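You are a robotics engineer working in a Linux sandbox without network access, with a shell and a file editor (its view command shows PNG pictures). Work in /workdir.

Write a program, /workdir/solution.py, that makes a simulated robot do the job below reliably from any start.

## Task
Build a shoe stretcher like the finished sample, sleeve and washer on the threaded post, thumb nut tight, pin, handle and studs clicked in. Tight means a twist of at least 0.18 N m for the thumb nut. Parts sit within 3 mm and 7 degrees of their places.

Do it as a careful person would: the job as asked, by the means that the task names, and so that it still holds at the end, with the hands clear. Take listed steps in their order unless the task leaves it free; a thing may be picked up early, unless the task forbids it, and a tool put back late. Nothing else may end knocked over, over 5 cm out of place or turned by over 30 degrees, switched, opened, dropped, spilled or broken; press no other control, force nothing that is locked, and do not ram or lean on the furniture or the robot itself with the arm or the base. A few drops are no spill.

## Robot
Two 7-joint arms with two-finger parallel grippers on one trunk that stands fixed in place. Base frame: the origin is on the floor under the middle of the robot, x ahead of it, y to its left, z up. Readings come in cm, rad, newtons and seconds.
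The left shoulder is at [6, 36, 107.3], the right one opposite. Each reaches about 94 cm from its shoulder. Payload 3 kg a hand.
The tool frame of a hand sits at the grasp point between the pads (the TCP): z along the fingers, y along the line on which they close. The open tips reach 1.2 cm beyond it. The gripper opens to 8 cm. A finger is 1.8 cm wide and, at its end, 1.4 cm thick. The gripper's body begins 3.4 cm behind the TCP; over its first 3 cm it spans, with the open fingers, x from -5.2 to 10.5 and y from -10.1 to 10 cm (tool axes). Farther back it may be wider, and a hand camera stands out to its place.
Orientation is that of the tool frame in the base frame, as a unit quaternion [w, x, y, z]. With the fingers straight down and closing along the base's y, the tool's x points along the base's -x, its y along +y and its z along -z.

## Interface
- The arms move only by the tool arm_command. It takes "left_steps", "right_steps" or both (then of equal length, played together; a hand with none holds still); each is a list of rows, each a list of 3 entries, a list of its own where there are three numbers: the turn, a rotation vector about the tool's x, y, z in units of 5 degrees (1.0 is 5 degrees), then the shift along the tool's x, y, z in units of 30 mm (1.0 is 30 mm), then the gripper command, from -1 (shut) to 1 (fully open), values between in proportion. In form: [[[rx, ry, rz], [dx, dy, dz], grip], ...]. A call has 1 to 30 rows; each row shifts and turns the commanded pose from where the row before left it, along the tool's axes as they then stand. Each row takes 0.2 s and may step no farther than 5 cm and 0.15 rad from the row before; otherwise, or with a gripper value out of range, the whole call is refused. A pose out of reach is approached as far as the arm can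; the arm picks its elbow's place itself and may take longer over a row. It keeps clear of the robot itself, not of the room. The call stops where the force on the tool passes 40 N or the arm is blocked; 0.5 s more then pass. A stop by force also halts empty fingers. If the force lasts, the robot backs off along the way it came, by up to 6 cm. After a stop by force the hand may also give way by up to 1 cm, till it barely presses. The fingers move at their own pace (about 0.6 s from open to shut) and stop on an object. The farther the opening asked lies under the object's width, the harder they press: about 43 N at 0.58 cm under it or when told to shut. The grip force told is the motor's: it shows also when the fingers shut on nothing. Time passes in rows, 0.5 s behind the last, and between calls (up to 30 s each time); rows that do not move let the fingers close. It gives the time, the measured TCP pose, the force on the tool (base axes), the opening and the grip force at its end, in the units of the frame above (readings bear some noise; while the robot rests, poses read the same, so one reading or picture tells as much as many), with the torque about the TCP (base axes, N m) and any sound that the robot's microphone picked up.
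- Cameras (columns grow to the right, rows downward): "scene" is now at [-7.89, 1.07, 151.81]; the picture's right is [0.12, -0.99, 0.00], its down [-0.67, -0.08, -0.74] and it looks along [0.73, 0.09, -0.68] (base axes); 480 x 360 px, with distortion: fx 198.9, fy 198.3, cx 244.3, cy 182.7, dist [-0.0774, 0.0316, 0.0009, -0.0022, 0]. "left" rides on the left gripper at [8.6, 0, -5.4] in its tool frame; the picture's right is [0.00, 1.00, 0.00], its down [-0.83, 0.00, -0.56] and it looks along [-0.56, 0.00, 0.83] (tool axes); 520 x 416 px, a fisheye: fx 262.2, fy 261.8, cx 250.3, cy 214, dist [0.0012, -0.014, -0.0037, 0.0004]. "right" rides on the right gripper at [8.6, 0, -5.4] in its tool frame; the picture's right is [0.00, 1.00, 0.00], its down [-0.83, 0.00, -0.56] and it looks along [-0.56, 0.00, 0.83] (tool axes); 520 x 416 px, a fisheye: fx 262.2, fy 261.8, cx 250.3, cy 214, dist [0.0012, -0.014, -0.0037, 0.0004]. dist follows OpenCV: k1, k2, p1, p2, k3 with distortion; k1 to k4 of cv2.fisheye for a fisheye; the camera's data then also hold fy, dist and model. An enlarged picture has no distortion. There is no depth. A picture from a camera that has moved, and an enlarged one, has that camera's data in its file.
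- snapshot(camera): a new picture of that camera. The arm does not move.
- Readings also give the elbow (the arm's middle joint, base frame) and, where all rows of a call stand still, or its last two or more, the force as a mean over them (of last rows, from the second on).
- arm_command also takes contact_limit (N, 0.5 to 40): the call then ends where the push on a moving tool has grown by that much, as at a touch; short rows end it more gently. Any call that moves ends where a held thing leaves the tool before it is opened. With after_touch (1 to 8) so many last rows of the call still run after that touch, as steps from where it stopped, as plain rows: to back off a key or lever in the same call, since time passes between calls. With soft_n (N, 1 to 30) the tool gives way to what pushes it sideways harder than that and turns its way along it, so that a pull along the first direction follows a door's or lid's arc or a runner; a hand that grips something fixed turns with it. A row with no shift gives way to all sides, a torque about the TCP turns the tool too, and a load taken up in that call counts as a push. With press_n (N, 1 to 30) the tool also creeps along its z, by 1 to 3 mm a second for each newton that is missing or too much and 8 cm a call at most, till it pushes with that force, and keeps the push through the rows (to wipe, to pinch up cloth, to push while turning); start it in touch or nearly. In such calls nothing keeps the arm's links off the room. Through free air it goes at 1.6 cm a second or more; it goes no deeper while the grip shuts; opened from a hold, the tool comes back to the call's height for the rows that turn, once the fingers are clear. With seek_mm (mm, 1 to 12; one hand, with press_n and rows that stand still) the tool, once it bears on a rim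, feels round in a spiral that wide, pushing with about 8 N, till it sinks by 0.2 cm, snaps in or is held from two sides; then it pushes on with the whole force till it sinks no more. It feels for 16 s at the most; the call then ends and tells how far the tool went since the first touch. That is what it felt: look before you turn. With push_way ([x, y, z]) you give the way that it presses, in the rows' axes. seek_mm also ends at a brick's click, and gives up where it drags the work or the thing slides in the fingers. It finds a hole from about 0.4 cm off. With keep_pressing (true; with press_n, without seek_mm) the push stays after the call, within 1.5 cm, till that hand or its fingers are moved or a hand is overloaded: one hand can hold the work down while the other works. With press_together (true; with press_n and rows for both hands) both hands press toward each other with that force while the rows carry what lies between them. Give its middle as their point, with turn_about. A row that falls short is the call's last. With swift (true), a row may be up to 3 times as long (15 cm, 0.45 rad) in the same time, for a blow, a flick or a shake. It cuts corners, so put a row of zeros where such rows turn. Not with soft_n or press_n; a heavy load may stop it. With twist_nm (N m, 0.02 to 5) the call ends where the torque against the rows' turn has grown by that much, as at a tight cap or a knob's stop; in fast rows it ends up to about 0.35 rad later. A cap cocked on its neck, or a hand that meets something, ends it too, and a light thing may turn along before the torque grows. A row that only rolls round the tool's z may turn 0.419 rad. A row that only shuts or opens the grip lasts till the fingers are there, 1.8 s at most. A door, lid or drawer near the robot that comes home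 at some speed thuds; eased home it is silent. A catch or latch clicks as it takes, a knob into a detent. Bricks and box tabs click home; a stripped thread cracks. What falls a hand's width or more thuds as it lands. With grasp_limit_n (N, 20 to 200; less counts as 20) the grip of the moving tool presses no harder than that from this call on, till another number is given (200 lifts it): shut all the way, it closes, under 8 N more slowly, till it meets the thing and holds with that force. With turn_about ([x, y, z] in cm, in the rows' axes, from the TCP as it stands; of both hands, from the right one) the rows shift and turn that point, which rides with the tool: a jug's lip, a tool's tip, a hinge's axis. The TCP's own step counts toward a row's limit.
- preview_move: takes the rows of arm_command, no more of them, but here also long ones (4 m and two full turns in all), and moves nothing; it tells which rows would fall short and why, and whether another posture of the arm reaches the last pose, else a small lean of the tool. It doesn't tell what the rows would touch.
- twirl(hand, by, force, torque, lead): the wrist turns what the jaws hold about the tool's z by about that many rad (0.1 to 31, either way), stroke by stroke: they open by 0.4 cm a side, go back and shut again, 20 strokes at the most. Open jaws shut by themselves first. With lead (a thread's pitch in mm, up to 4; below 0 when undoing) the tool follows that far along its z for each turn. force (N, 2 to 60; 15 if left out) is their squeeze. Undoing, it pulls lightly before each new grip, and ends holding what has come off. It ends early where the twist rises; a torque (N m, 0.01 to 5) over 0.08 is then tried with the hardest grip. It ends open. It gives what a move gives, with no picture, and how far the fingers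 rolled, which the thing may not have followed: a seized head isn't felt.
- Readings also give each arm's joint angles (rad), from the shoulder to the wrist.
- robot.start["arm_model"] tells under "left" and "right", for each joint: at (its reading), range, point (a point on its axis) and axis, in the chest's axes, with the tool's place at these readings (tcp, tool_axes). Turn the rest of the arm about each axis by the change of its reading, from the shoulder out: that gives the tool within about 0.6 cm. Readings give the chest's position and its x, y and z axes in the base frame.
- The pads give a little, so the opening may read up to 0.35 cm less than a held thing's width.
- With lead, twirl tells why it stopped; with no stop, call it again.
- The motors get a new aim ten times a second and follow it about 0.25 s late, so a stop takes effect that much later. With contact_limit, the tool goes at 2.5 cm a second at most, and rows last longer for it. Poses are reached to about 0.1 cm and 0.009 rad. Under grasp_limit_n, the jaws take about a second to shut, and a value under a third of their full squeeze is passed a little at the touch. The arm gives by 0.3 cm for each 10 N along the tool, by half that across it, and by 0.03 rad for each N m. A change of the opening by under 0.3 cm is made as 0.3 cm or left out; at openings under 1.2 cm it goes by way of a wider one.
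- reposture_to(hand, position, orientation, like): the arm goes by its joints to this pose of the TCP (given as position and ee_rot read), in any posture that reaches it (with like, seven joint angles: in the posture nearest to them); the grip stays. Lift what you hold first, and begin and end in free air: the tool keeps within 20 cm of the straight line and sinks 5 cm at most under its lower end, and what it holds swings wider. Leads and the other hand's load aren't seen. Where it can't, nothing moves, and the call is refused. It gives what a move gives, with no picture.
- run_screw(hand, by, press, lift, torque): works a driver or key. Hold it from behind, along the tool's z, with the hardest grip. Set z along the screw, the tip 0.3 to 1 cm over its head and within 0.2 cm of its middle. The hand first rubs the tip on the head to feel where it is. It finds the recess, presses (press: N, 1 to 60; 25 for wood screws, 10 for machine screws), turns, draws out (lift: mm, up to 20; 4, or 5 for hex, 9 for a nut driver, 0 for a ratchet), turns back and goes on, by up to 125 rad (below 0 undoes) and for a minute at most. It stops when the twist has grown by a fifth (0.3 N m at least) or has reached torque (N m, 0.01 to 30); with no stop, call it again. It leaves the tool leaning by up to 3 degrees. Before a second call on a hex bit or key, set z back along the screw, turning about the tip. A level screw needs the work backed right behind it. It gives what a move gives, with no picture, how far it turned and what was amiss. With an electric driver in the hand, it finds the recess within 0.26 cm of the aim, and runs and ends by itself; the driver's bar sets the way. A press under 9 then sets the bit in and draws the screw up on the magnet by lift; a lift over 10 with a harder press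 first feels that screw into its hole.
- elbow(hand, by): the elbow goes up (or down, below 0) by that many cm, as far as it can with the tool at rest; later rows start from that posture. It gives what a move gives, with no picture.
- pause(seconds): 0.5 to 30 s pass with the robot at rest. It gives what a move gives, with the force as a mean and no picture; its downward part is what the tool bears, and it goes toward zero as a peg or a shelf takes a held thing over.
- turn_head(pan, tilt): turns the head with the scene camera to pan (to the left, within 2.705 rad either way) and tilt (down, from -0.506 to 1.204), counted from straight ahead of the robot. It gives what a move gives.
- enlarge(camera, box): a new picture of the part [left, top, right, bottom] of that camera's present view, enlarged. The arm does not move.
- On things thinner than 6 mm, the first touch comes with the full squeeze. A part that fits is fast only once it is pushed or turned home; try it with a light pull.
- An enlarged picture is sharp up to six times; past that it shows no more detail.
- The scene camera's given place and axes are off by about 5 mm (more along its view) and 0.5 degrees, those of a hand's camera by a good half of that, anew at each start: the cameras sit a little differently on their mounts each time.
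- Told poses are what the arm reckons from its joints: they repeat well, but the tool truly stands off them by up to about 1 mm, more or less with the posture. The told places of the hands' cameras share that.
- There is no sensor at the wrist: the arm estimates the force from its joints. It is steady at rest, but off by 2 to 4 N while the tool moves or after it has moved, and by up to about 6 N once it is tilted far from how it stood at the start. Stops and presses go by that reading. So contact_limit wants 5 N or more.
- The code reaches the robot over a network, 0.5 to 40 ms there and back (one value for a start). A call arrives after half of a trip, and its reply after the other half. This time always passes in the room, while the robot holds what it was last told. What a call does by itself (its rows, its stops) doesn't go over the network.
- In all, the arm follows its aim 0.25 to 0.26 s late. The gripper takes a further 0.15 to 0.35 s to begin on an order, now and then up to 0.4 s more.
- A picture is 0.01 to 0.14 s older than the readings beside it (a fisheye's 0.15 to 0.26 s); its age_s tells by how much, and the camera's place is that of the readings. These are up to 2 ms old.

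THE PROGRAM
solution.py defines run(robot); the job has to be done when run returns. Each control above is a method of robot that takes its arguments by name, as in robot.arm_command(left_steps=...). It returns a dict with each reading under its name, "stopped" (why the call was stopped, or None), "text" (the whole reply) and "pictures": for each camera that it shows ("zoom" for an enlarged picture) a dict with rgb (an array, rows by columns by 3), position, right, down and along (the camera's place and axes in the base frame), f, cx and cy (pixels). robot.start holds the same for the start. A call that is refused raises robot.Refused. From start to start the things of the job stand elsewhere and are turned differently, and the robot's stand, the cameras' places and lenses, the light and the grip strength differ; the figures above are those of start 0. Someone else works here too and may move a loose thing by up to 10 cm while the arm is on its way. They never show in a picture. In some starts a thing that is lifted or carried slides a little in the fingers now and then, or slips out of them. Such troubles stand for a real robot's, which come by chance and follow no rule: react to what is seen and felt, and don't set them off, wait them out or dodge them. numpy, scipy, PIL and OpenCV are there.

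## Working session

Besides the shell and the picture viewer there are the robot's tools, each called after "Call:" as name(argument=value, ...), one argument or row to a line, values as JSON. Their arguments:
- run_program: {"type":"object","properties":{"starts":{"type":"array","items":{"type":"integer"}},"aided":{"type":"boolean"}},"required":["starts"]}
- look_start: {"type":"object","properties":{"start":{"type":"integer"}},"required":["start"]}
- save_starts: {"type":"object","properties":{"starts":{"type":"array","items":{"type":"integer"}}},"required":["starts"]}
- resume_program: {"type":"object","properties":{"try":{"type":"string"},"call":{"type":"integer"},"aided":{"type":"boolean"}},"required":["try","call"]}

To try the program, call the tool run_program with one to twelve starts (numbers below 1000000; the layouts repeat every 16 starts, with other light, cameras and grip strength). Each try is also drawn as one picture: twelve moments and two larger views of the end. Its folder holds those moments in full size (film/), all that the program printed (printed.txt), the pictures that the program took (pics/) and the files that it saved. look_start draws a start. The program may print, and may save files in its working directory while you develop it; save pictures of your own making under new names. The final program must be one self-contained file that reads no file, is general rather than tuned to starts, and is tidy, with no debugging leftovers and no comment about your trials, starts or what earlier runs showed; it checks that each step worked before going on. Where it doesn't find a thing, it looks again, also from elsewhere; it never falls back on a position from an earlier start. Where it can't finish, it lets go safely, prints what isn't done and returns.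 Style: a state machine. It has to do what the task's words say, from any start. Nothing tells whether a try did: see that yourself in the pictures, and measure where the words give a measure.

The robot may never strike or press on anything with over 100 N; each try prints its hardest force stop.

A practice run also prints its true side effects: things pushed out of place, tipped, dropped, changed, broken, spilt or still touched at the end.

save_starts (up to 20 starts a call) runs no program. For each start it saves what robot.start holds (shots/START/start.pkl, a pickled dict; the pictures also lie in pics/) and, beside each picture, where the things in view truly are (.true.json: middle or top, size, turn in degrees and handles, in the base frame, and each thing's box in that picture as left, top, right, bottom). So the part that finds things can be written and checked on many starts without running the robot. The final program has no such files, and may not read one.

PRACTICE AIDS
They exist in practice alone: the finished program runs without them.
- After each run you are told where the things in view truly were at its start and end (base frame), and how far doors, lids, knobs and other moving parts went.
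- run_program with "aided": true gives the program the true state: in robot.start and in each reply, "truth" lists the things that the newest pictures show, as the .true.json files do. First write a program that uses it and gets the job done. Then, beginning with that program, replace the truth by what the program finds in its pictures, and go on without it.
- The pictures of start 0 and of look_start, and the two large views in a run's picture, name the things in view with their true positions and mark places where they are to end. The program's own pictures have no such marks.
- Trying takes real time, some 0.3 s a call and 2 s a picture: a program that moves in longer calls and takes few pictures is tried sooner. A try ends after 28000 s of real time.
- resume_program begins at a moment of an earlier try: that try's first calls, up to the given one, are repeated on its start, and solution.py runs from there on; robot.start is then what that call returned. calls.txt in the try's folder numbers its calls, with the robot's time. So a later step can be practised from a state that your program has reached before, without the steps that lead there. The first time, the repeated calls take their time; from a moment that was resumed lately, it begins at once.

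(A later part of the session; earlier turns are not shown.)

Call:
run_program(
  starts=[160,161,162,163,164,165,166,167],
)

```text
start 160: the program ran to its end; ended at 975 s after 590 calls; force stops 0; side effects: none; picture: runs/036_start160/film.png
truly, at the start (base frame, cm): stretcher frame middle [75.4, 11.8, 78.4], turned 177.0 degrees; spreader sleeve middle [69.7, 10.5, 77.3], turned -7.0 degrees; left toe half middle [62.3, 35.5, 77.4], turned -12.0 degrees; right toe half middle [78.9, 31.4, 77.4], turned -1.0 degrees; bridge plate middle [68.9, -4.0, 77.4], turned -106.0 degrees; washer middle [62.3, -3.1, 79.0], turned -88.0 degrees; stretcher heel middle [79.5, -8.3, 78.0], turned 117.0 degrees; thumb nut middle [71.4, -30.1, 76.7], turned -109.0 degrees; lock pin middle [61.7, 10.1, 78.0], turned -88.0 degrees; stretcher handle middle [74.0, -21.2, 76.7], turned -170.0 degrees; pressure stud middle [61.4, 19.6, 78.4], turned -88.0 degrees; pressure stud middle [61.6, 14.9, 78.4], turned -88.0 degrees; rest block middle [68.9, -4.0, 76.6], turned -106.0 degrees; peg block middle [61.8, 8.1, 77.4], turned -88.0 degrees
truly, at the end (base frame, cm): stretcher frame middle [68.1, 16.9, 78.4], turned -179.0 degrees; spreader sleeve middle [68.2, 9.8, 77.6], turned 24.0 degrees; left toe half middle [70.1, 5.8, 77.7], turned 180.0 degrees; right toe half middle [66.4, 5.8, 77.7], turned -178.0 degrees; bridge plate middle [68.2, 10.0, 79.3], turned -179.0 degrees; washer middle [68.3, 10.0, 79.6], turned -149.0 degrees; stretcher heel middle [68.1, 22.5, 78.0], turned -180.0 degrees; thumb nut middle [68.2, 9.9, 80.4], turned -177.0 degrees; lock pin middle [68.1, 22.4, 79.3], turned -58.0 degrees; stretcher handle middle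 [68.0, 27.5, 79.1], turned 2.0 degrees; pressure stud middle [70.0, 5.7, 79.2], turned -90.0 degrees; pressure stud middle [66.6, 5.7, 79.2], turned -89.0 degrees
truly, parts that move: stapler arm turns from 0 (shut) to 9 (open) degrees: -0 at the start, -0 to -0 on the way, -0 at the end
The shoe stretcher is built.
[590 975s] real 1660 s, cpu 110 s, 389 MB

start 161: the program ran to its end; ended at 821 s after 516 calls; force stops 0; side effects: none; picture: runs/036_start161/film.png
truly, at the start (base frame, cm): stretcher frame middle [71.3, -7.8, 78.4], turned -6.0 degrees; spreader sleeve middle [63.2, 5.6, 77.3], turned 151.0 degrees; left toe half middle [69.7, 13.2, 77.4], turned 7.0 degrees; right toe half middle [78.1, 16.5, 77.4], turned -11.0 degrees; bridge plate middle [68.1, -34.7, 77.4], turned -99.0 degrees; washer middle [62.6, -23.4, 79.0], turned -88.0 degrees; stretcher heel middle [78.2, -45.6, 78.0], turned -160.0 degrees; thumb nut middle [68.1, -45.7, 76.7], turned -159.0 degrees; lock pin middle [62.2, -10.2, 78.0], turned -88.0 degrees; stretcher handle middle [78.6, -21.5, 76.7], turned 5.0 degrees; pressure stud middle [61.9, -0.7, 78.4], turned -88.0 degrees; pressure stud middle [62.0, -5.4, 78.4], turned -88.0 degrees; rest block middle [68.1, -34.7, 76.6], turned -99.0 degrees; peg block middle [62.3, -12.2, 77.4], turned -88.0 degrees; shoe box lid middle [100.1, -34.9, 99.8], turned -90.0 degrees; empty size 38 shoe box middle [100.1, -34.9, 98.3], turned -90.0 degrees
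truly, at the end (base frame, cm): stretcher frame middle [71.1, -7.1, 78.4], turned -5.0 degrees; spreader sleeve middle [71.7, -0.2, 77.6], turned 176.0 degrees; left toe half middle [70.2, 4.0, 77.7], turned -5.0 degrees; right toe half middle [73.8, 3.7, 77.7], turned -4.0 degrees; bridge plate middle [71.6, -0.2, 79.3], turned -5.0 degrees; washer middle [71.6, -0.2, 79.6], turned -35.0 degrees; stretcher heel middle [70.7, -12.7, 78.0], turned -4.0 degrees; thumb nut middle [71.7, -0.2, 80.4], turned 170.0 degrees; lock pin middle [70.6, -12.6, 79.3], turned -98.0 degrees; stretcher handle middle [70.2, -17.7, 79.1], turned 175.0 degrees; pressure stud middle [70.3, 4.1, 79.3], turned -4.0 degrees; pressure stud middle [73.7, 3.8, 79.3], turned -94.0 degrees
truly, parts that move: stapler arm turns from 0 (shut) to 9 (open) degrees: -0 at the start, -0 to -0 on the way, -0 at the end
The shoe stretcher is built.
[516 821s] real 1459 s, cpu 92 s, 383 MB

start 162: the program ran to its end; ended at 839 s after 461 calls; force stops 0; side effects: none; picture: runs/036_start162/film.png
truly, at the start (base frame, cm): stretcher frame middle [67.2, -1.0, 78.4], turned 7.0 degrees; spreader sleeve middle [56.1, 19.5, 77.3], turned -6.0 degrees; left toe half middle [63.4, 23.4, 77.4], turned 0.0 degrees; right toe half middle [70.7, 22.8, 77.4], turned 26.0 degrees; bridge plate middle [56.5, -19.2, 77.4], turned -100.0 degrees; washer middle [59.6, -12.3, 79.0], turned -87.0 degrees; stretcher heel middle [67.4, -26.6, 78.0], turned -25.0 degrees; thumb nut middle [76.4, -19.7, 76.7], turned -6.0 degrees; lock pin middle [58.8, 0.9, 78.0], turned -87.0 degrees; stretcher handle middle [59.2, -5.6, 79.5], turned -87.0 degrees; pressure stud middle [58.3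, 10.4, 78.4], turned -87.0 degrees; pressure stud middle [58.6, 5.7, 78.4], turned -87.0 degrees; rest block middle [56.5, -19.2, 76.6], turned -100.0 degrees; peg block middle [58.9, -1.1, 77.4], turned -87.0 degrees; finished sample stretcher middle [81.0, 15.0, 78.8], turned 0.0 degrees; shoe box lid middle [95.1, -24.9, 99.8], turned -90.0 degrees
truly, at the end (base frame, cm): stretcher frame middle [67.2, -0.5, 78.4], turned 7.0 degrees; spreader sleeve middle [66.4, 6.4, 77.6], turned 33.0 degrees; left toe half middle [64.1, 10.2, 77.7], turned 7.0 degrees; right toe half middle [67.6, 10.6, 77.7], turned 7.0 degrees; bridge plate middle [66.4, 6.4, 79.3], turned -174.0 degrees; washer middle [66.4, 6.3, 79.6], turned -54.0 degrees; stretcher heel middle [68.0, -6.0, 78.0], turned 8.0 degrees; thumb nut middle [66.4, 6.4, 80.4], turned -5.0 degrees; lock pin middle [68.0, -6.0, 79.3], turned -85.0 degrees; stretcher handle middle [68.6, -11.1, 79.1], turned -173.0 degrees; pressure stud middle [64.2, 10.3, 79.2], turned -52.0 degrees; pressure stud middle [67.5, 10.7, 79.2], turned -82.0 degrees
truly, parts that move: stapler arm turns from 0 (shut) to 9 (open) degrees: -0 at the start, -0 to -0 on the way, -0 at the end
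The shoe stretcher is built.
[461 839s] real 1524 s, cpu 74 s, 359 MB

start 163: the program ran to its end; ended at 923 s after 554 calls; force stops 0; side effects: none; picture: runs/036_start163/film.png
truly, at the start (base frame, cm): stretcher frame middle [77.7, -12.9, 78.4], turned 4.0 degrees; spreader sleeve middle [71.4, -18.4, 77.3], turned -74.0 degrees; left toe half middle [61.4, 17.1, 77.4], turned -3.0 degrees; right toe half middle [76.3, 18.4, 77.4], turned 8.0 degrees; bridge plate middle [64.9, -30.3, 77.4], turned -59.0 degrees; washer middle [62.0, -16.9, 79.0], turned -95.0 degrees; stretcher heel middle [69.1, -40.7, 78.0], turned -67.0 degrees; thumb nut middle [73.3, -29.5, 76.7], turned -27.0 degrees; lock pin middle [63.1, -3.8, 78.0], turned -95.0 degrees; stretcher handle middle [66.1, -12.4, 76.7], turned 138.0 degrees; pressure stud middle [63.9, 5.7, 78.4], turned -95.0 degrees; pressure stud middle [63.5, 1.0, 78.4], turned -95.0 degrees; peg block middle [62.9, -5.8, 77.4], turned -95.0 degrees; rest block middle [64.9, -30.3, 76.6], turned -59.0 degrees; finished sample stretcher middle [86.0, 10.1, 78.8], turned 0.0 degrees
truly, at the end (base frame, cm): stretcher frame middle [72.5, 2.2, 78.4], turned 10.0 degrees; spreader sleeve middle [71.3, 9.1, 77.6], turned -74.0 degrees; left toe half middle [68.8, 12.8, 77.7], turned 10.0 degrees; right toe half middle [72.4, 13.4, 77.7], turned 11.0 degrees; bridge plate middle [71.4, 9.0, 79.3], turned 10.0 degrees; washer middle [71.3, 9.1, 79.6], turned -20.0 degrees; stretcher heel middle [73.5, -3.2, 78.0], turned 9.0 degrees; thumb nut middle [71.3, 9.1, 80.4], turned -94.0 degrees; lock pin middle [73.5, -3.2, 79.3], turned -112.0 degrees; stretcher handle middle [74.4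, -8.2, 79.1], turned -172.0 degrees; pressure stud middle [69.0, 12.9, 79.2], turned 130.0 degrees; pressure stud middle [72.2, 13.5, 79.2], turned -79.0 degrees
truly, parts that move: stapler arm turns from 0 (shut) to 9 (open) degrees: -0 at the start, -0 to -0 on the way, -0 at the end
fetch: the left toe is not where it was expected
The shoe stretcher is built.
[554 923s] real 1663 s, cpu 136 s, 400 MB

start 164: the program ran to its end; ended at 902 s after 539 calls; force stops 0; side effects: none; picture: runs/036_start164/film.png
truly, at the start (base frame, cm): stretcher frame middle [69.7, -12.4, 78.4], turned 4.0 degrees; spreader sleeve middle [68.6, 11.3, 77.3], turned 90.0 degrees; left toe half middle [61.7, 20.3, 77.4], turned -15.0 degrees; right toe half middle [70.8, 19.8, 77.4], turned 7.0 degrees; bridge plate middle [56.4, -26.5, 77.4], turned -109.0 degrees; washer middle [59.8, -15.7, 79.0], turned -81.0 degrees; stretcher heel middle [63.8, -45.0, 78.0], turned -35.0 degrees; thumb nut middle [64.0, -30.1, 76.7], turned -176.0 degrees; lock pin middle [57.7, -2.7, 78.0], turned -81.0 degrees; stretcher handle middle [74.0, -15.6, 76.7], turned 85.0 degrees; pressure stud middle [56.2, 6.7, 78.4], turned -81.0 degrees; pressure stud middle [57.0, 2.1, 78.4], turned -81.0 degrees; rest block middle [56.4, -26.5, 76.6], turned -109.0 degrees; finished sample stretcher middle [81.0, 10.0, 78.8], turned 0.0 degrees; peg block middle [58.0, -4.6, 77.4], turned -81.0 degrees; stapler arm middle [99.1, 20.0, 80.1], turned to -0.0 degrees (shut 0.0, open 9.0)
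truly, at the end (base frame, cm): stretcher frame middle [64.7, -4.4, 78.4], turned 8.0 degrees; left toe half middle [61.3, 6.3, 77.7], turned 9.0 degrees; right toe half middle [65.0, 6.9, 77.7], turned 9.0 degrees; bridge plate middle [63.8, 2.5, 79.3], turned -172.0 degrees; washer middle [63.8, 2.5, 79.6], turned -21.0 degrees; stretcher heel middle [65.6, -9.9, 78.0], turned 8.0 degrees; thumb nut middle [63.7, 2.5, 80.4], turned 120.0 degrees; lock pin middle [65.6, -9.8, 79.3], turned -113.0 degrees; stretcher handle middle [66.3, -14.9, 79.1], turned -173.0 degrees; pressure stud middle [61.4, 6.4, 79.3], turned 129.0 degrees; pressure stud middle [64.8, 7.0, 79.3], turned -81.0 degrees
truly, parts that move: stapler arm turns from 0 (shut) to 9 (open) degrees: -0 at the start, -0 to -0 on the way, -0 at the end
fetch: the nut is not where it was expected
The shoe stretcher is built.
[539 902s] real 1576 s, cpu 126 s, 378 MB

start 165: the program ran to its end; ended at 774 s after 503 calls; force stops 0; side effects: none; picture: runs/036_start165/film.png
truly, at the start (base frame, cm): stretcher frame middle [44.6, 9.3, 78.4], turned -3.0 degrees; spreader sleeve middle [53.8, 22.5, 77.3], turned -74.0 degrees; left toe half middle [41.9, 33.8, 77.4], turned -19.0 degrees; right toe half middle [52.6, 32.1, 77.4], turned -13.0 degrees; bridge plate middle [36.9, -10.4, 77.4], turned -105.0 degrees; washer middle [36.1, -3.5, 79.0], turned -94.0 degrees; stretcher heel middle [41.5, -28.0, 78.0], turned 22.0 degrees; thumb nut middle [43.0, -17.5, 76.7], turned 50.0 degrees; lock pin middle [37.1, 9.7, 78.0], turned -94.0 degrees; stretcher handle middle [50.6, -11.5, 76.7], turned 1.0 degrees; pressure stud middle [37.7, 19.1, 78.4], turned -94.0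 degrees; pressure stud middle [37.4, 14.4, 78.4], turned -94.0 degrees; shoe box lid middle [75.1, -14.9, 99.8], turned -90.0 degrees; empty size 38 shoe box middle [75.1, -14.9, 98.3], turned -90.0 degrees; shoe box lid middle [75.2, -14.7, 90.9], turned -91.0 degrees; finished sample stretcher middle [61.0, 25.1, 78.8], turned 0.0 degrees
truly, at the end (base frame, cm): stretcher frame middle [44.6, 9.4, 78.4], turned -3.0 degrees; spreader sleeve middle [44.9, 16.3, 77.6], turned -27.0 degrees; left toe half middle [43.3, 20.5, 77.7], turned -2.0 degrees; right toe half middle [47.0, 20.3, 77.7], turned -2.0 degrees; bridge plate middle [44.9, 16.3, 79.3], turned -3.0 degrees; washer middle [45.0, 16.3, 79.6], turned -154.0 degrees; stretcher heel middle [44.4, 3.9, 78.0], turned -3.0 degrees; thumb nut middle [45.0, 16.4, 80.4], turned -132.0 degrees; lock pin middle [44.4, 3.9, 79.3], turned -34.0 degrees; stretcher handle middle [44.2, -1.2, 79.1], turned 176.0 degrees; pressure stud middle [43.5, 20.6, 79.2], turned -33.0 degrees; pressure stud middle [46.8, 20.4, 79.2], turned -62.0 degrees; leather pump box lid middle [75.0, -55.1, 82.9], turned -93.0 degrees
truly, parts that move: stapler arm turns from 0 (shut) to 9 (open) degrees: -0 at the start, -0 to -0 on the way, -0 at the end
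The shoe stretcher is built.
[503 774s] real 1424 s, cpu 83 s, 393 MB

start 166: the program ran to its end; ended at 959 s after 542 calls; force stops 0; side effects: none; picture: runs/036_start166/film.png
truly, at the start (base frame, cm): stretcher frame middle [82.7, -3.7, 78.4], turned -3.0 degrees; spreader sleeve middle [78.0, 13.9, 77.3], turned -128.0 degrees; left toe half middle [71.1, 27.3, 77.4], turned -5.0 degrees; right toe half middle [80.8, 26.8, 77.4], turned 10.0 degrees; bridge plate middle [74.3, -12.4, 77.4], turned -71.0 degrees; washer middle [67.4, -9.6, 79.0], turned -88.0 degrees; stretcher heel middle [76.5, -22.5, 78.0], turned -126.0 degrees; thumb nut middle [82.3, -32.4, 76.7], turned -44.0 degrees; lock pin middle [66.9, 3.6, 78.0], turned -88.0 degrees; stretcher handle middle [78.8, -4.7, 76.7], turned -90.0 degrees; pressure stud middle [66.5, 13.1, 78.4], turned -88.0 degrees; pressure stud middle [66.7, 8.4, 78.4], turned -88.0 degrees; rest block middle [74.3, -12.4, 76.6], turned -71.0 degrees; peg block middle [67.0, 1.6, 77.4], turned -88.0 degrees; finished sample stretcher middle [91.0, 15.0, 78.8], turned 0.0 degrees; shoe box lid middle [105.1, -24.9, 99.8], turned -90.0 degrees
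truly, at the end (base frame, cm): stretcher frame middle [72.5, 17.3, 78.4], turned 9.0 degrees; spreader sleeve middle [71.4, 24.1, 77.6], turned -118.0 degrees; left toe half middle [69.0, 27.8, 77.7], turned 9.0 degrees; right toe half middle [72.7, 28.4, 77.7], turned 9.0 degrees; bridge plate middle [71.4, 24.0, 79.3], turned 9.0 degrees; washer middle [71.5, 24.0, 79.6], turned -112.0 degrees; stretcher heel middle [73.4, 11.8, 78.0], turned 8.0 degrees; thumb nut middle [71.4, 24.1, 80.4], turned -73.0 degrees; lock pin middle [73.4, 11.8, 79.3], turned -83.0 degrees; stretcher handle middle [74.2, 6.7, 79.1], turned -173.0 degrees; pressure stud middle [69.1, 27.9, 79.2], turned 129.0 degrees; pressure stud middle [72.5, 28.5, 79.2], turned -81.0 degrees
truly, parts that move: stapler arm turns from 0 (shut) to 9 (open) degrees: -0 at the start, -0 to -0 on the way, -0 at the end
The shoe stretcher is built.
[542 959s] real 1607 s, cpu 119 s, 370 MB

start 167: the program ran to its end; ended at 784 s after 474 calls; force stops 0; side effects: none; picture: runs/036_start167/film.png
truly, at the start (base frame, cm): stretcher frame middle [76.9, 3.0, 78.4], turned -4.0 degrees; spreader sleeve middle [70.4, 0.8, 77.3], turned -152.0 degrees; left toe half middle [62.9, 22.4, 77.4], turned -12.0 degrees; right toe half middle [75.9, 24.7, 77.4], turned -4.0 degrees; bridge plate middle [69.7, -15.0, 77.4], turned -72.0 degrees; washer middle [63.2, -13.2, 79.0], turned -90.0 degrees; stretcher heel middle [72.2, -25.8, 78.0], turned -42.0 degrees; thumb nut middle [71.3, -34.7, 76.7], turned -31.0 degrees; lock pin middle [63.2, 0.0, 78.0], turned -90.0 degrees; stretcher handle middle [68.7, -8.0, 76.7], turned 92.0 degrees; pressure stud middle [63.2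, 9.5, 78.4], turned -90.0 degrees; pressure stud middle [63.2, 4.8, 78.4], turned -90.0 degrees; rest block middle [69.7, -15.0, 76.6], turned -72.0 degrees; peg block middle [63.2, -2.0, 77.4], turned -90.0 degrees; sample sign middle [87.0, -7.5, 77.7], turned -90.0 degrees; finished sample stretcher middle [86.0, 15.0, 78.8], turned 0.0 degrees
truly, at the end (base frame, cm): stretcher frame middle [76.9, 3.0, 78.4], turned -5.0 degrees; spreader sleeve middle [77.5, 10.0, 77.6], turned -126.0 degrees; left toe half middle [76.0, 14.2, 77.7], turned -5.0 degrees; right toe half middle [79.7, 13.8, 77.7], turned -4.0 degrees; bridge plate middle [77.4, 9.9, 79.3], turned -5.0 degrees; washer middle [77.4, 9.9, 79.6], turned -126.0 degrees; stretcher heel middle [76.5, -2.5, 78.0], turned -4.0 degrees; thumb nut middle [77.5, 9.9, 80.4], turned 126.0 degrees; lock pin middle [76.5, -2.5, 79.3], turned -95.0 degrees; stretcher handle middle [76.1, -7.6, 79.1], turned -6.0 degrees; pressure stud middle [76.2, 14.3, 79.2], turned -64.0 degrees; pressure stud middle [79.5, 13.9, 79.2], turned -93.0 degrees
truly, parts that move: stapler arm turns from 0 (shut) to 9 (open) degrees: -0 at the start, -0 to -0 on the way, -0 at the end
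The shoe stretcher is built.
[474 784s] real 1399 s, cpu 82 s, 393 MB
```

```bash
cd /workdir; grep CHECK runs/036_start164/notes.txt | head -2; ls runs/036_start164 | grep -v "^o_"; python3 build.py final && cp solution.py dev/backup/final_1520.py && md5sum solution.py; df -h /workdir | tail -1
```

```text
[122 176s] CHECK sleeve left 0.05 askew 0.0 True
[152 217s] CHECK right toe left -0.01 askew 0.6 True
benches.pkl
calls.txt
film
film.png
log.pkl
notes.txt
pics
printed.txt
solution.py
2525 lines
0beacbb1bb3c124c406d61859ca012d4  solution.py
/dev/vda        252G   11G   71G  14% /
```

Call:
run_program(
  starts=[168,169,170,171,172,173,174,175],
)

```text
start 168: the program ran to its end; ended at 821 s after 489 calls; force stops 0; side effects: none; picture: runs/037_start168/film.png
truly, at the start (base frame, cm): stretcher frame middle [79.0, -4.5, 78.4], turned 10.0 degrees; spreader sleeve middle [80.0, -22.5, 77.3], turned 38.0 degrees; left toe half middle [70.4, 20.0, 77.4], turned -28.0 degrees; right toe half middle [81.2, 20.7, 77.4], turned 16.0 degrees; bridge plate middle [68.8, -31.4, 77.4], turned -68.0 degrees; washer middle [69.2, -15.1, 79.0], turned -94.0 degrees; stretcher heel middle [79.0, -41.4, 78.0], turned -56.0 degrees; thumb nut middle [72.2, -44.0, 76.7], turned -111.0 degrees; lock pin middle [70.2, -1.9, 78.0], turned -94.0 degrees; stretcher handle middle [79.2, -29.3, 76.7], turned 177.0 degrees; pressure stud middle [70.9, 7.6, 78.4], turned -94.0 degrees; pressure stud middle [70.6, 2.9, 78.4], turned -94.0 degrees; rest block middle [68.8, -31.4, 76.6], turned -68.0 degrees; peg block middle [70.1, -3.9, 77.4], turned -94.0 degrees; finished sample stretcher middle [91.0, 10.0, 78.8], turned 0.0 degrees
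truly, at the end (base frame, cm): stretcher frame middle [78.8, -4.4, 78.4], turned 12.0 degrees; spreader sleeve middle [77.4, 2.5, 77.6], turned 80.0 degrees; left toe half middle [74.8, 6.1, 77.7], turned 12.0 degrees; right toe half middle [78.4, 6.8, 77.7], turned 13.0 degrees; bridge plate middle [77.5, 2.4, 79.3], turned -168.0 degrees; washer middle [77.5, 2.4, 79.6], turned 71.0 degrees; stretcher heel middle [80.0, -9.8, 78.0], turned 12.0 degrees; thumb nut middle [77.4, 2.4, 80.4], turned 27.0 degrees; lock pin middle [80.0, -9.8, 79.3], turned -110.0 degrees; stretcher handle middle [81.0, -14.8, 79.1], turned -170.0 degrees; pressure stud middle [74.9, 6.2, 79.2], turned -78.0 degrees; pressure stud middle [78.2, 6.9, 79.2], turned -108.0 degrees
truly, parts that move: stapler arm turns from 0 (shut) to 9 (open) degrees: -0 at the start, -0 to -0 on the way, -0 at the end
The shoe stretcher is built.

start 169: the program ran to its end; ended at 907 s after 545 calls; force stops 0; side effects: none; picture: runs/037_start169/film.png
truly, at the start (base frame, cm): stretcher frame middle [78.8, -5.3, 78.4], turned 0.0 degrees; spreader sleeve middle [85.8, -9.0, 77.3], turned 84.0 degrees; left toe half middle [70.1, 26.5, 77.4], turned 9.0 degrees; right toe half middle [82.6, 19.1, 77.4], turned 7.0 degrees; bridge plate middle [69.4, -16.0, 77.4], turned -98.0 degrees; washer middle [67.6, -7.2, 79.0], turned -85.0 degrees; stretcher heel middle [75.9, -25.7, 78.0], turned 103.0 degrees; thumb nut middle [81.9, -34.7, 76.7], turned 65.0 degrees; lock pin middle [66.5, 6.0, 78.0], turned -85.0 degrees; stretcher handle middle [69.6, -10.6, 77.4], turned -93.0 degrees; pressure stud middle [65.7, 15.5, 78.4], turned -85.0 degrees; pressure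 stud middle [66.1, 10.8, 78.4], turned -85.0 degrees; peg block middle [66.7, 4.0, 77.4], turned -85.0 degrees; rest block middle [69.3, -16.0, 76.6], turned -98.0 degrees
truly, at the end (base frame, cm): stretcher frame middle [75.0, -5.0, 78.4], turned 8.0 degrees; spreader sleeve middle [74.1, 1.8, 77.6], turned -179.0 degrees; left toe half middle [71.7, 5.6, 77.7], turned 8.0 degrees; right toe half middle [75.2, 6.1, 77.7], turned 9.0 degrees; bridge plate middle [74.1, 1.8, 79.3], turned -172.0 degrees; washer middle [74.0, 1.8, 79.6], turned -165.0 degrees; stretcher heel middle [75.8, -10.5, 78.0], turned 8.0 degrees; thumb nut middle [74.0, 1.9, 80.4], turned -23.0 degrees; lock pin middle [75.8, -10.5, 79.3], turned -116.0 degrees; stretcher handle middle [76.5, -15.6, 79.1], turned -173.0 degrees; pressure stud middle [71.8, 5.7, 79.2], turned -51.0 degrees; pressure stud middle [75.1, 6.2, 79.2], turned -81.0 degrees
truly, parts that move: stapler arm turns from 0 (shut) to 9 (open) degrees: -0 at the start, -0 to -0 on the way, -0 at the end
The shoe stretcher is built.

start 170: the program ran to its end; ended at 822 s after 499 calls; force stops 0; side effects: none; picture: runs/037_start170/film.png
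truly, at the start (base frame, cm): stretcher frame middle [55.9, -8.9, 78.4], turned 6.0 degrees; spreader sleeve middle [62.9, 3.7, 77.3], turned 64.0 degrees; left toe half middle [47.5, 9.8, 77.4], turned -8.0 degrees; right toe half middle [60.1, 14.8, 77.4], turned 3.0 degrees; bridge plate middle [48.5, -34.0, 77.4], turned -68.0 degrees; washer middle [47.3, -22.7, 79.0], turned -89.0 degrees; stretcher heel middle [58.4, -34.9, 78.0], turned 171.0 degrees; thumb nut middle [65.4, -51.9, 76.7], turned 131.0 degrees; lock pin middle [47.1, -9.5, 78.0], turned -89.0 degrees; stretcher handle middle [47.1, -16.0, 79.5], turned -89.0 degrees; pressure stud middle [46.9, 0.0, 78.4], turned -89.0 degrees; pressure stud middle [47.0, -4.7, 78.4], turned -89.0 degrees; finished sample stretcher middle [71.0, 5.0, 78.8], turned 0.0 degrees; shoe box lid middle [85.1, -34.9, 99.8], turned -90.0 degrees; empty size 38 shoe box middle [85.1, -34.9, 98.3], turned -90.0 degrees; rest block middle [48.5, -34.0, 76.6], turned -68.0 degrees
truly, at the end (base frame, cm): stretcher frame middle [55.6, -8.2, 78.4], turned 7.0 degrees; spreader sleeve middle [54.8, -1.3, 77.6], turned 41.0 degrees; left toe half middle [52.4, 2.5, 77.7], turned 7.0 degrees; right toe half middle [56.1, 2.9, 77.7], turned 7.0 degrees; bridge plate middle [54.8, -1.4, 79.3], turned -174.0 degrees; washer middle [54.8, -1.4, 79.6], turned -84.0 degrees; stretcher heel middle [56.3, -13.8, 78.0], turned 6.0 degrees; thumb nut middle [54.7, -1.3, 80.4], turned 122.0 degrees; lock pin middle [56.2, -13.7, 79.3], turned -86.0 degrees; stretcher handle middle [56.9, -18.8, 79.1], turned 6.0 degrees; pressure stud middle [52.6, 2.6, 79.3], turned 7.0 degrees; pressure stud middle [55.9, 3.0, 79.3], turned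 -83.0 degrees; rest block middle [48.5, -34.1, 76.6], turned -68.0 degrees
truly, parts that move: stapler arm turns from 0 (shut) to 9 (open) degrees: -0 at the start, -0 to -0 on the way, -0 at the end
The shoe stretcher is built.

start 171: the program ran to its end; ended at 865 s after 570 calls; force stops 0; side effects: none; picture: runs/037_start171/film.png
truly, at the start (base frame, cm): stretcher frame middle [62.3, 6.1, 78.4], turned 1.0 degrees; spreader sleeve middle [56.4, 26.3, 77.3], turned -34.0 degrees; left toe half middle [46.8, 31.8, 77.4], turned 3.0 degrees; right toe half middle [62.9, 33.6, 77.4], turned 8.0 degrees; bridge plate middle [47.5, -15.0, 77.4], turned -120.0 degrees; washer middle [46.3, -2.0, 79.0], turned -88.0 degrees; stretcher heel middle [53.9, -25.7, 78.0], turned -18.0 degrees; thumb nut middle [54.7, -3.1, 76.7], turned -37.0 degrees; lock pin middle [45.9, 11.2, 78.0], turned -88.0 degrees; stretcher handle middle [56.9, -13.6, 76.7], turned -24.0 degrees; pressure stud middle [45.6, 20.7, 78.4], turned -88.0 degrees; pressure stud middle [45.7, 16.0, 78.4], turned -88.0 degrees; shoe box lid middle [85.1, -14.9, 99.8], turned -90.0 degrees; empty size 38 shoe box middle [85.1, -14.9, 98.3], turned -90.0 degrees; shoe box lid middle [85.2, -34.7, 90.9], turned -91.0 degrees; rest block middle [47.5, -15.0, 76.6], turned -120.0 degrees
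truly, at the end (base frame, cm): stretcher frame middle [53.7, 6.9, 78.4], turned 1.0 degrees; spreader sleeve middle [53.6, 13.8, 77.6], turned -33.0 degrees; left toe half middle [51.8, 17.9, 77.7], turned 0.0 degrees; right toe half middle [55.3, 17.9, 77.7], turned 1.0 degrees; bridge plate middle [53.6, 13.8, 79.3], turned -179.0 degrees; washer middle [53.6, 13.8, 79.6], turned -150.0 degrees; stretcher heel middle [53.7, 1.4, 78.0], turned 1.0 degrees; thumb nut middle [53.6, 13.8, 80.4], turned -177.0 degrees; lock pin middle [53.7, 1.3, 79.3], turned -122.0 degrees; stretcher handle middle [53.8, -3.8, 79.1], turned -180.0 degrees; pressure stud middle [51.9, 18.0, 79.3], turned -59.0 degrees; pressure stud middle [55.2, 18.0, 79.3], turned -89.0 degrees
truly, parts that move: stapler arm turns from 0 (shut) to 9 (open) degrees: -0 at the start, -0 to -0 on the way, -0 at the end
set_down: the part left the fingers
The shoe stretcher is built.

start 172: the program ran to its end; ended at 912 s after 547 calls; force stops 0; side effects: none; picture: runs/037_start172/film.png
truly, at the start (base frame, cm): stretcher frame middle [62.0, -9.6, 78.4], turned 0.0 degrees; spreader sleeve middle [64.2, 10.0, 77.3], turned 150.0 degrees; left toe half middle [55.1, 24.8, 77.4], turned 1.0 degrees; right toe half middle [65.4, 25.5, 77.4], turned 11.0 degrees; bridge plate middle [55.5, -17.1, 77.4], turned -90.0 degrees; washer middle [53.9, -8.9, 79.0], turned -88.0 degrees; stretcher heel middle [67.1, -40.5, 78.0], turned -107.0 degrees; thumb nut middle [51.7, -33.1, 76.7], turned 148.0 degrees; lock pin middle [53.4, 4.3, 78.0], turned -88.0 degrees; stretcher handle middle [67.0, -23.3, 76.7], turned 34.0 degrees; pressure stud middle [53.1, 13.8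, 78.4], turned -88.0 degrees; pressure stud middle [53.2, 9.1, 78.4], turned -88.0 degrees; peg block middle [53.5, 2.3, 77.4], turned -88.0 degrees; rest block middle [55.5, -17.1, 76.6], turned -90.0 degrees; finished sample stretcher middle [76.0, 15.0, 78.8], turned 0.0 degrees; sample sign middle [77.0, -7.5, 77.7], turned -90.0 degrees
truly, at the end (base frame, cm): stretcher frame middle [61.9, -9.3, 78.4], turned 1.0 degrees; spreader sleeve middle [61.8, -2.4, 77.6], turned 174.0 degrees; left toe half middle [59.9, 1.7, 77.7], turned 1.0 degrees; right toe half middle [63.6, 1.7, 77.7], turned 1.0 degrees; bridge plate middle [61.8, -2.5, 79.3], turned 1.0 degrees; washer middle [61.8, -2.4, 79.6], turned -29.0 degrees; stretcher heel middle [62.1, -14.9, 78.0], turned 0.0 degrees; thumb nut middle [61.8, -2.4, 80.4], turned 63.0 degrees; lock pin middle [62.0, -14.9, 79.3], turned -90.0 degrees; stretcher handle middle [62.1, -20.0, 79.1], turned 179.0 degrees; pressure stud middle [60.0, 1.8, 79.2], turned -59.0 degrees; pressure stud middle [63.4, 1.8, 79.2], turned -88.0 degrees
truly, parts that move: stapler arm turns from 0 (shut) to 9 (open) degrees: -0 at the start, -0 to -0 on the way, -0 at the end
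present: the part left the fingers
The shoe stretcher is built.

start 173: the program ran to its end; ended at 825 s after 492 calls; force stops 0; side effects: none; picture: runs/037_start173/film.png
truly, at the start (base frame, cm): stretcher frame middle [74.5, 2.9, 78.4], turned -6.0 degrees; spreader sleeve middle [78.7, 20.0, 77.3], turned 113.0 degrees; left toe half middle [66.2, 26.6, 77.4], turned 19.0 degrees; right toe half middle [73.7, 25.1, 77.4], turned -1.0 degrees; bridge plate middle [67.5, -24.9, 77.4], turned -104.0 degrees; washer middle [64.0, -12.4, 79.0], turned -88.0 degrees; stretcher heel middle [71.0, -35.9, 78.0], turned -118.0 degrees; thumb nut middle [80.0, -17.0, 76.7], turned -124.0 degrees; lock pin middle [63.4, 0.8, 78.0], turned -88.0 degrees; stretcher handle middle [68.9, -7.3, 76.7], turned -113.0 degrees; pressure stud middle [63.0, 10.3, 78.4], turned -88.0 degrees; pressure stud middle [63.2, 5.6, 78.4], turned -88.0 degrees; rest block middle [67.5, -24.9, 76.6], turned -104.0 degrees; peg block middle [63.5, -1.2, 77.4], turned -88.0 degrees; finished sample stretcher middle [86.0, 15.1, 78.8], turned 0.0 degrees
truly, at the end (base frame, cm): stretcher frame middle [74.3, 3.1, 78.4], turned -6.0 degrees; spreader sleeve middle [75.0, 9.9, 77.6], turned 109.0 degrees; left toe half middle [73.6, 14.3, 77.7], turned -5.0 degrees; right toe half middle [77.2, 13.9, 77.7], turned -6.0 degrees; bridge plate middle [75.0, 9.9, 79.3], turned -6.0 degrees; washer middle [75.0, 9.9, 79.6], turned -127.0 degrees; stretcher heel middle [73.8, -2.5, 78.0], turned -6.0 degrees; thumb nut middle [75.0, 10.0, 80.4], turned -149.0 degrees; lock pin middle [73.7, -2.5, 79.3], turned -98.0 degrees; stretcher handle middle [73.2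, -7.5, 79.1], turned -7.0 degrees; pressure stud middle [73.7, 14.3, 79.2], turned -65.0 degrees; pressure stud middle [77.1, 14.0, 79.2], turned -94.0 degrees
truly, parts that move: stapler arm turns from 0 (shut) to 9 (open) degrees: -0 at the start, -0 to -0 on the way, -0 at the end
The shoe stretcher is built.

start 174: the program ran to its end; ended at 785 s after 483 calls; force stops 0; side effects: none; picture: runs/037_start174/film.png
truly, at the start (base frame, cm): stretcher frame middle [60.4, 5.4, 78.4], turned 4.0 degrees; spreader sleeve middle [68.7, -5.5, 77.3], turned -52.0 degrees; left toe half middle [59.3, 30.3, 77.4], turned -6.0 degrees; right toe half middle [66.9, 28.1, 77.4], turned -11.0 degrees; bridge plate middle [52.5, -13.4, 77.4], turned -125.0 degrees; washer middle [53.0, 6.6, 79.0], turned -86.0 degrees; stretcher heel middle [61.2, -24.4, 78.0], turned -144.0 degrees; thumb nut middle [50.4, -22.9, 76.7], turned -176.0 degrees; lock pin middle [51.9, 19.8, 78.0], turned -86.0 degrees; stretcher handle middle [59.8, -13.3, 76.7], turned -10.0 degrees; pressure stud middle [51.2, 29.2, 78.4], turned -86.0 degrees; pressure stud middle [51.6, 24.6, 78.4], turned -86.0 degrees; peg block middle [52.1, 17.8, 77.4], turned -86.0 degrees; rest block middle [52.5, -13.4, 76.6], turned -125.0 degrees; finished sample stretcher middle [76.0, 25.0, 78.8], turned 0.0 degrees; shoe box lid middle [90.2, -34.7, 90.9], turned -91.0 degrees
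truly, at the end (base frame, cm): stretcher frame middle [60.4, 5.8, 78.4], turned 5.0 degrees; spreader sleeve middle [59.8, 12.7, 77.6], turned 164.0 degrees; left toe half middle [57.5, 16.6, 77.7], turned 5.0 degrees; right toe half middle [61.2, 16.9, 77.7], turned 6.0 degrees; bridge plate middle [59.8, 12.7, 79.3], turned -175.0 degrees; washer middle [59.7, 12.7, 79.6], turned -145.0 degrees; stretcher heel middle [61.0, 0.3, 78.0], turned 6.0 degrees; thumb nut middle [59.8, 12.7, 80.4], turned 96.0 degrees; lock pin middle [61.0, 0.3, 79.3], turned -116.0 degrees; stretcher handle middle [61.5, -4.8, 79.1], turned -176.0 degrees; pressure stud middle [57.7, 16.7, 79.3], turned -54.0 degrees; pressure stud middle [61.1, 17.0, 79.3], turned -114.0 degrees
The shoe stretcher is built.

start 175: the program ran to its end; ended at 883 s after 568 calls; force stops 0; side effects: none; picture: runs/037_start175/film.png
truly, at the start (base frame, cm): stretcher frame middle [61.3, -4.8, 78.4], turned -3.0 degrees; spreader sleeve middle [47.0, 23.0, 77.3], turned -175.0 degrees; left toe half middle [54.6, 14.9, 77.4], turned 0.0 degrees; right toe half middle [62.6, 21.4, 77.4], turned -12.0 degrees; bridge plate middle [47.2, -28.8, 77.4], turned -88.0 degrees; washer middle [49.1, -19.1, 79.0], turned -84.0 degrees; stretcher heel middle [51.1, -35.6, 78.0], turned -96.0 degrees; thumb nut middle [51.2, -43.8, 76.7], turned -14.0 degrees; lock pin middle [47.7, -6.0, 78.0], turned -84.0 degrees; stretcher handle middle [60.9, -27.5, 76.7], turned -122.0 degrees; pressure stud middle [46.7, 3.5, 78.4], turned -84.0 degrees; pressure stud middle [47.2, -1.2, 78.4], turned -84.0 degrees; finished sample stretcher middle [71.0, 10.0, 78.8], turned 0.0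 degrees; rest block middle [47.2, -28.8, 76.6], turned -88.0 degrees; shoe box lid middle [85.1, -29.9, 99.8], turned -90.0 degrees; empty size 38 shoe box middle [85.1, -29.9, 98.3], turned -90.0 degrees
truly, at the end (base frame, cm): stretcher frame middle [57.9, -5.4, 78.4], turned -7.0 degrees; spreader sleeve middle [58.8, 1.5, 77.6], turned -121.0 degrees; left toe half middle [57.5, 5.7, 77.7], turned -8.0 degrees; right toe half middle [61.1, 5.2, 77.7], turned -7.0 degrees; bridge plate middle [58.7, 1.4, 79.3], turned 172.0 degrees; washer middle [58.7, 1.4, 79.6], turned -158.0 degrees; stretcher heel middle [57.2, -11.0, 78.0], turned -7.0 degrees; thumb nut middle [58.8, 1.5, 80.4], turned -69.0 degrees; lock pin middle [57.2, -10.9, 79.3], turned -99.0 degrees; stretcher handle middle [56.5, -16.0, 79.1], turned 172.0 degrees; pressure stud middle [57.6, 5.8, 79.3], turned -38.0 degrees; pressure stud middle [61.0, 5.4, 79.3], turned -98.0 degrees; rest block middle [47.2, -28.7, 76.6], turned -88.0 degrees
truly, parts that move: stapler arm turns from 0 (shut) to 9 (open) degrees: -0 at the start, -0 to -0 on the way, -0 at the end
present: the part left the fingers
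present: the part left the fingers
The shoe stretcher is built.
```

```bash
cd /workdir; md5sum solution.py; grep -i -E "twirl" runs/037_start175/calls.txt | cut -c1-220
```

```text
0beacbb1bb3c124c406d61859ca012d4  solution.py
330 447.4 s twirl
337 504.6 s twirl
347 572.8 s twirl
354 591.7 s twirl
363 612.4 s twirl
```

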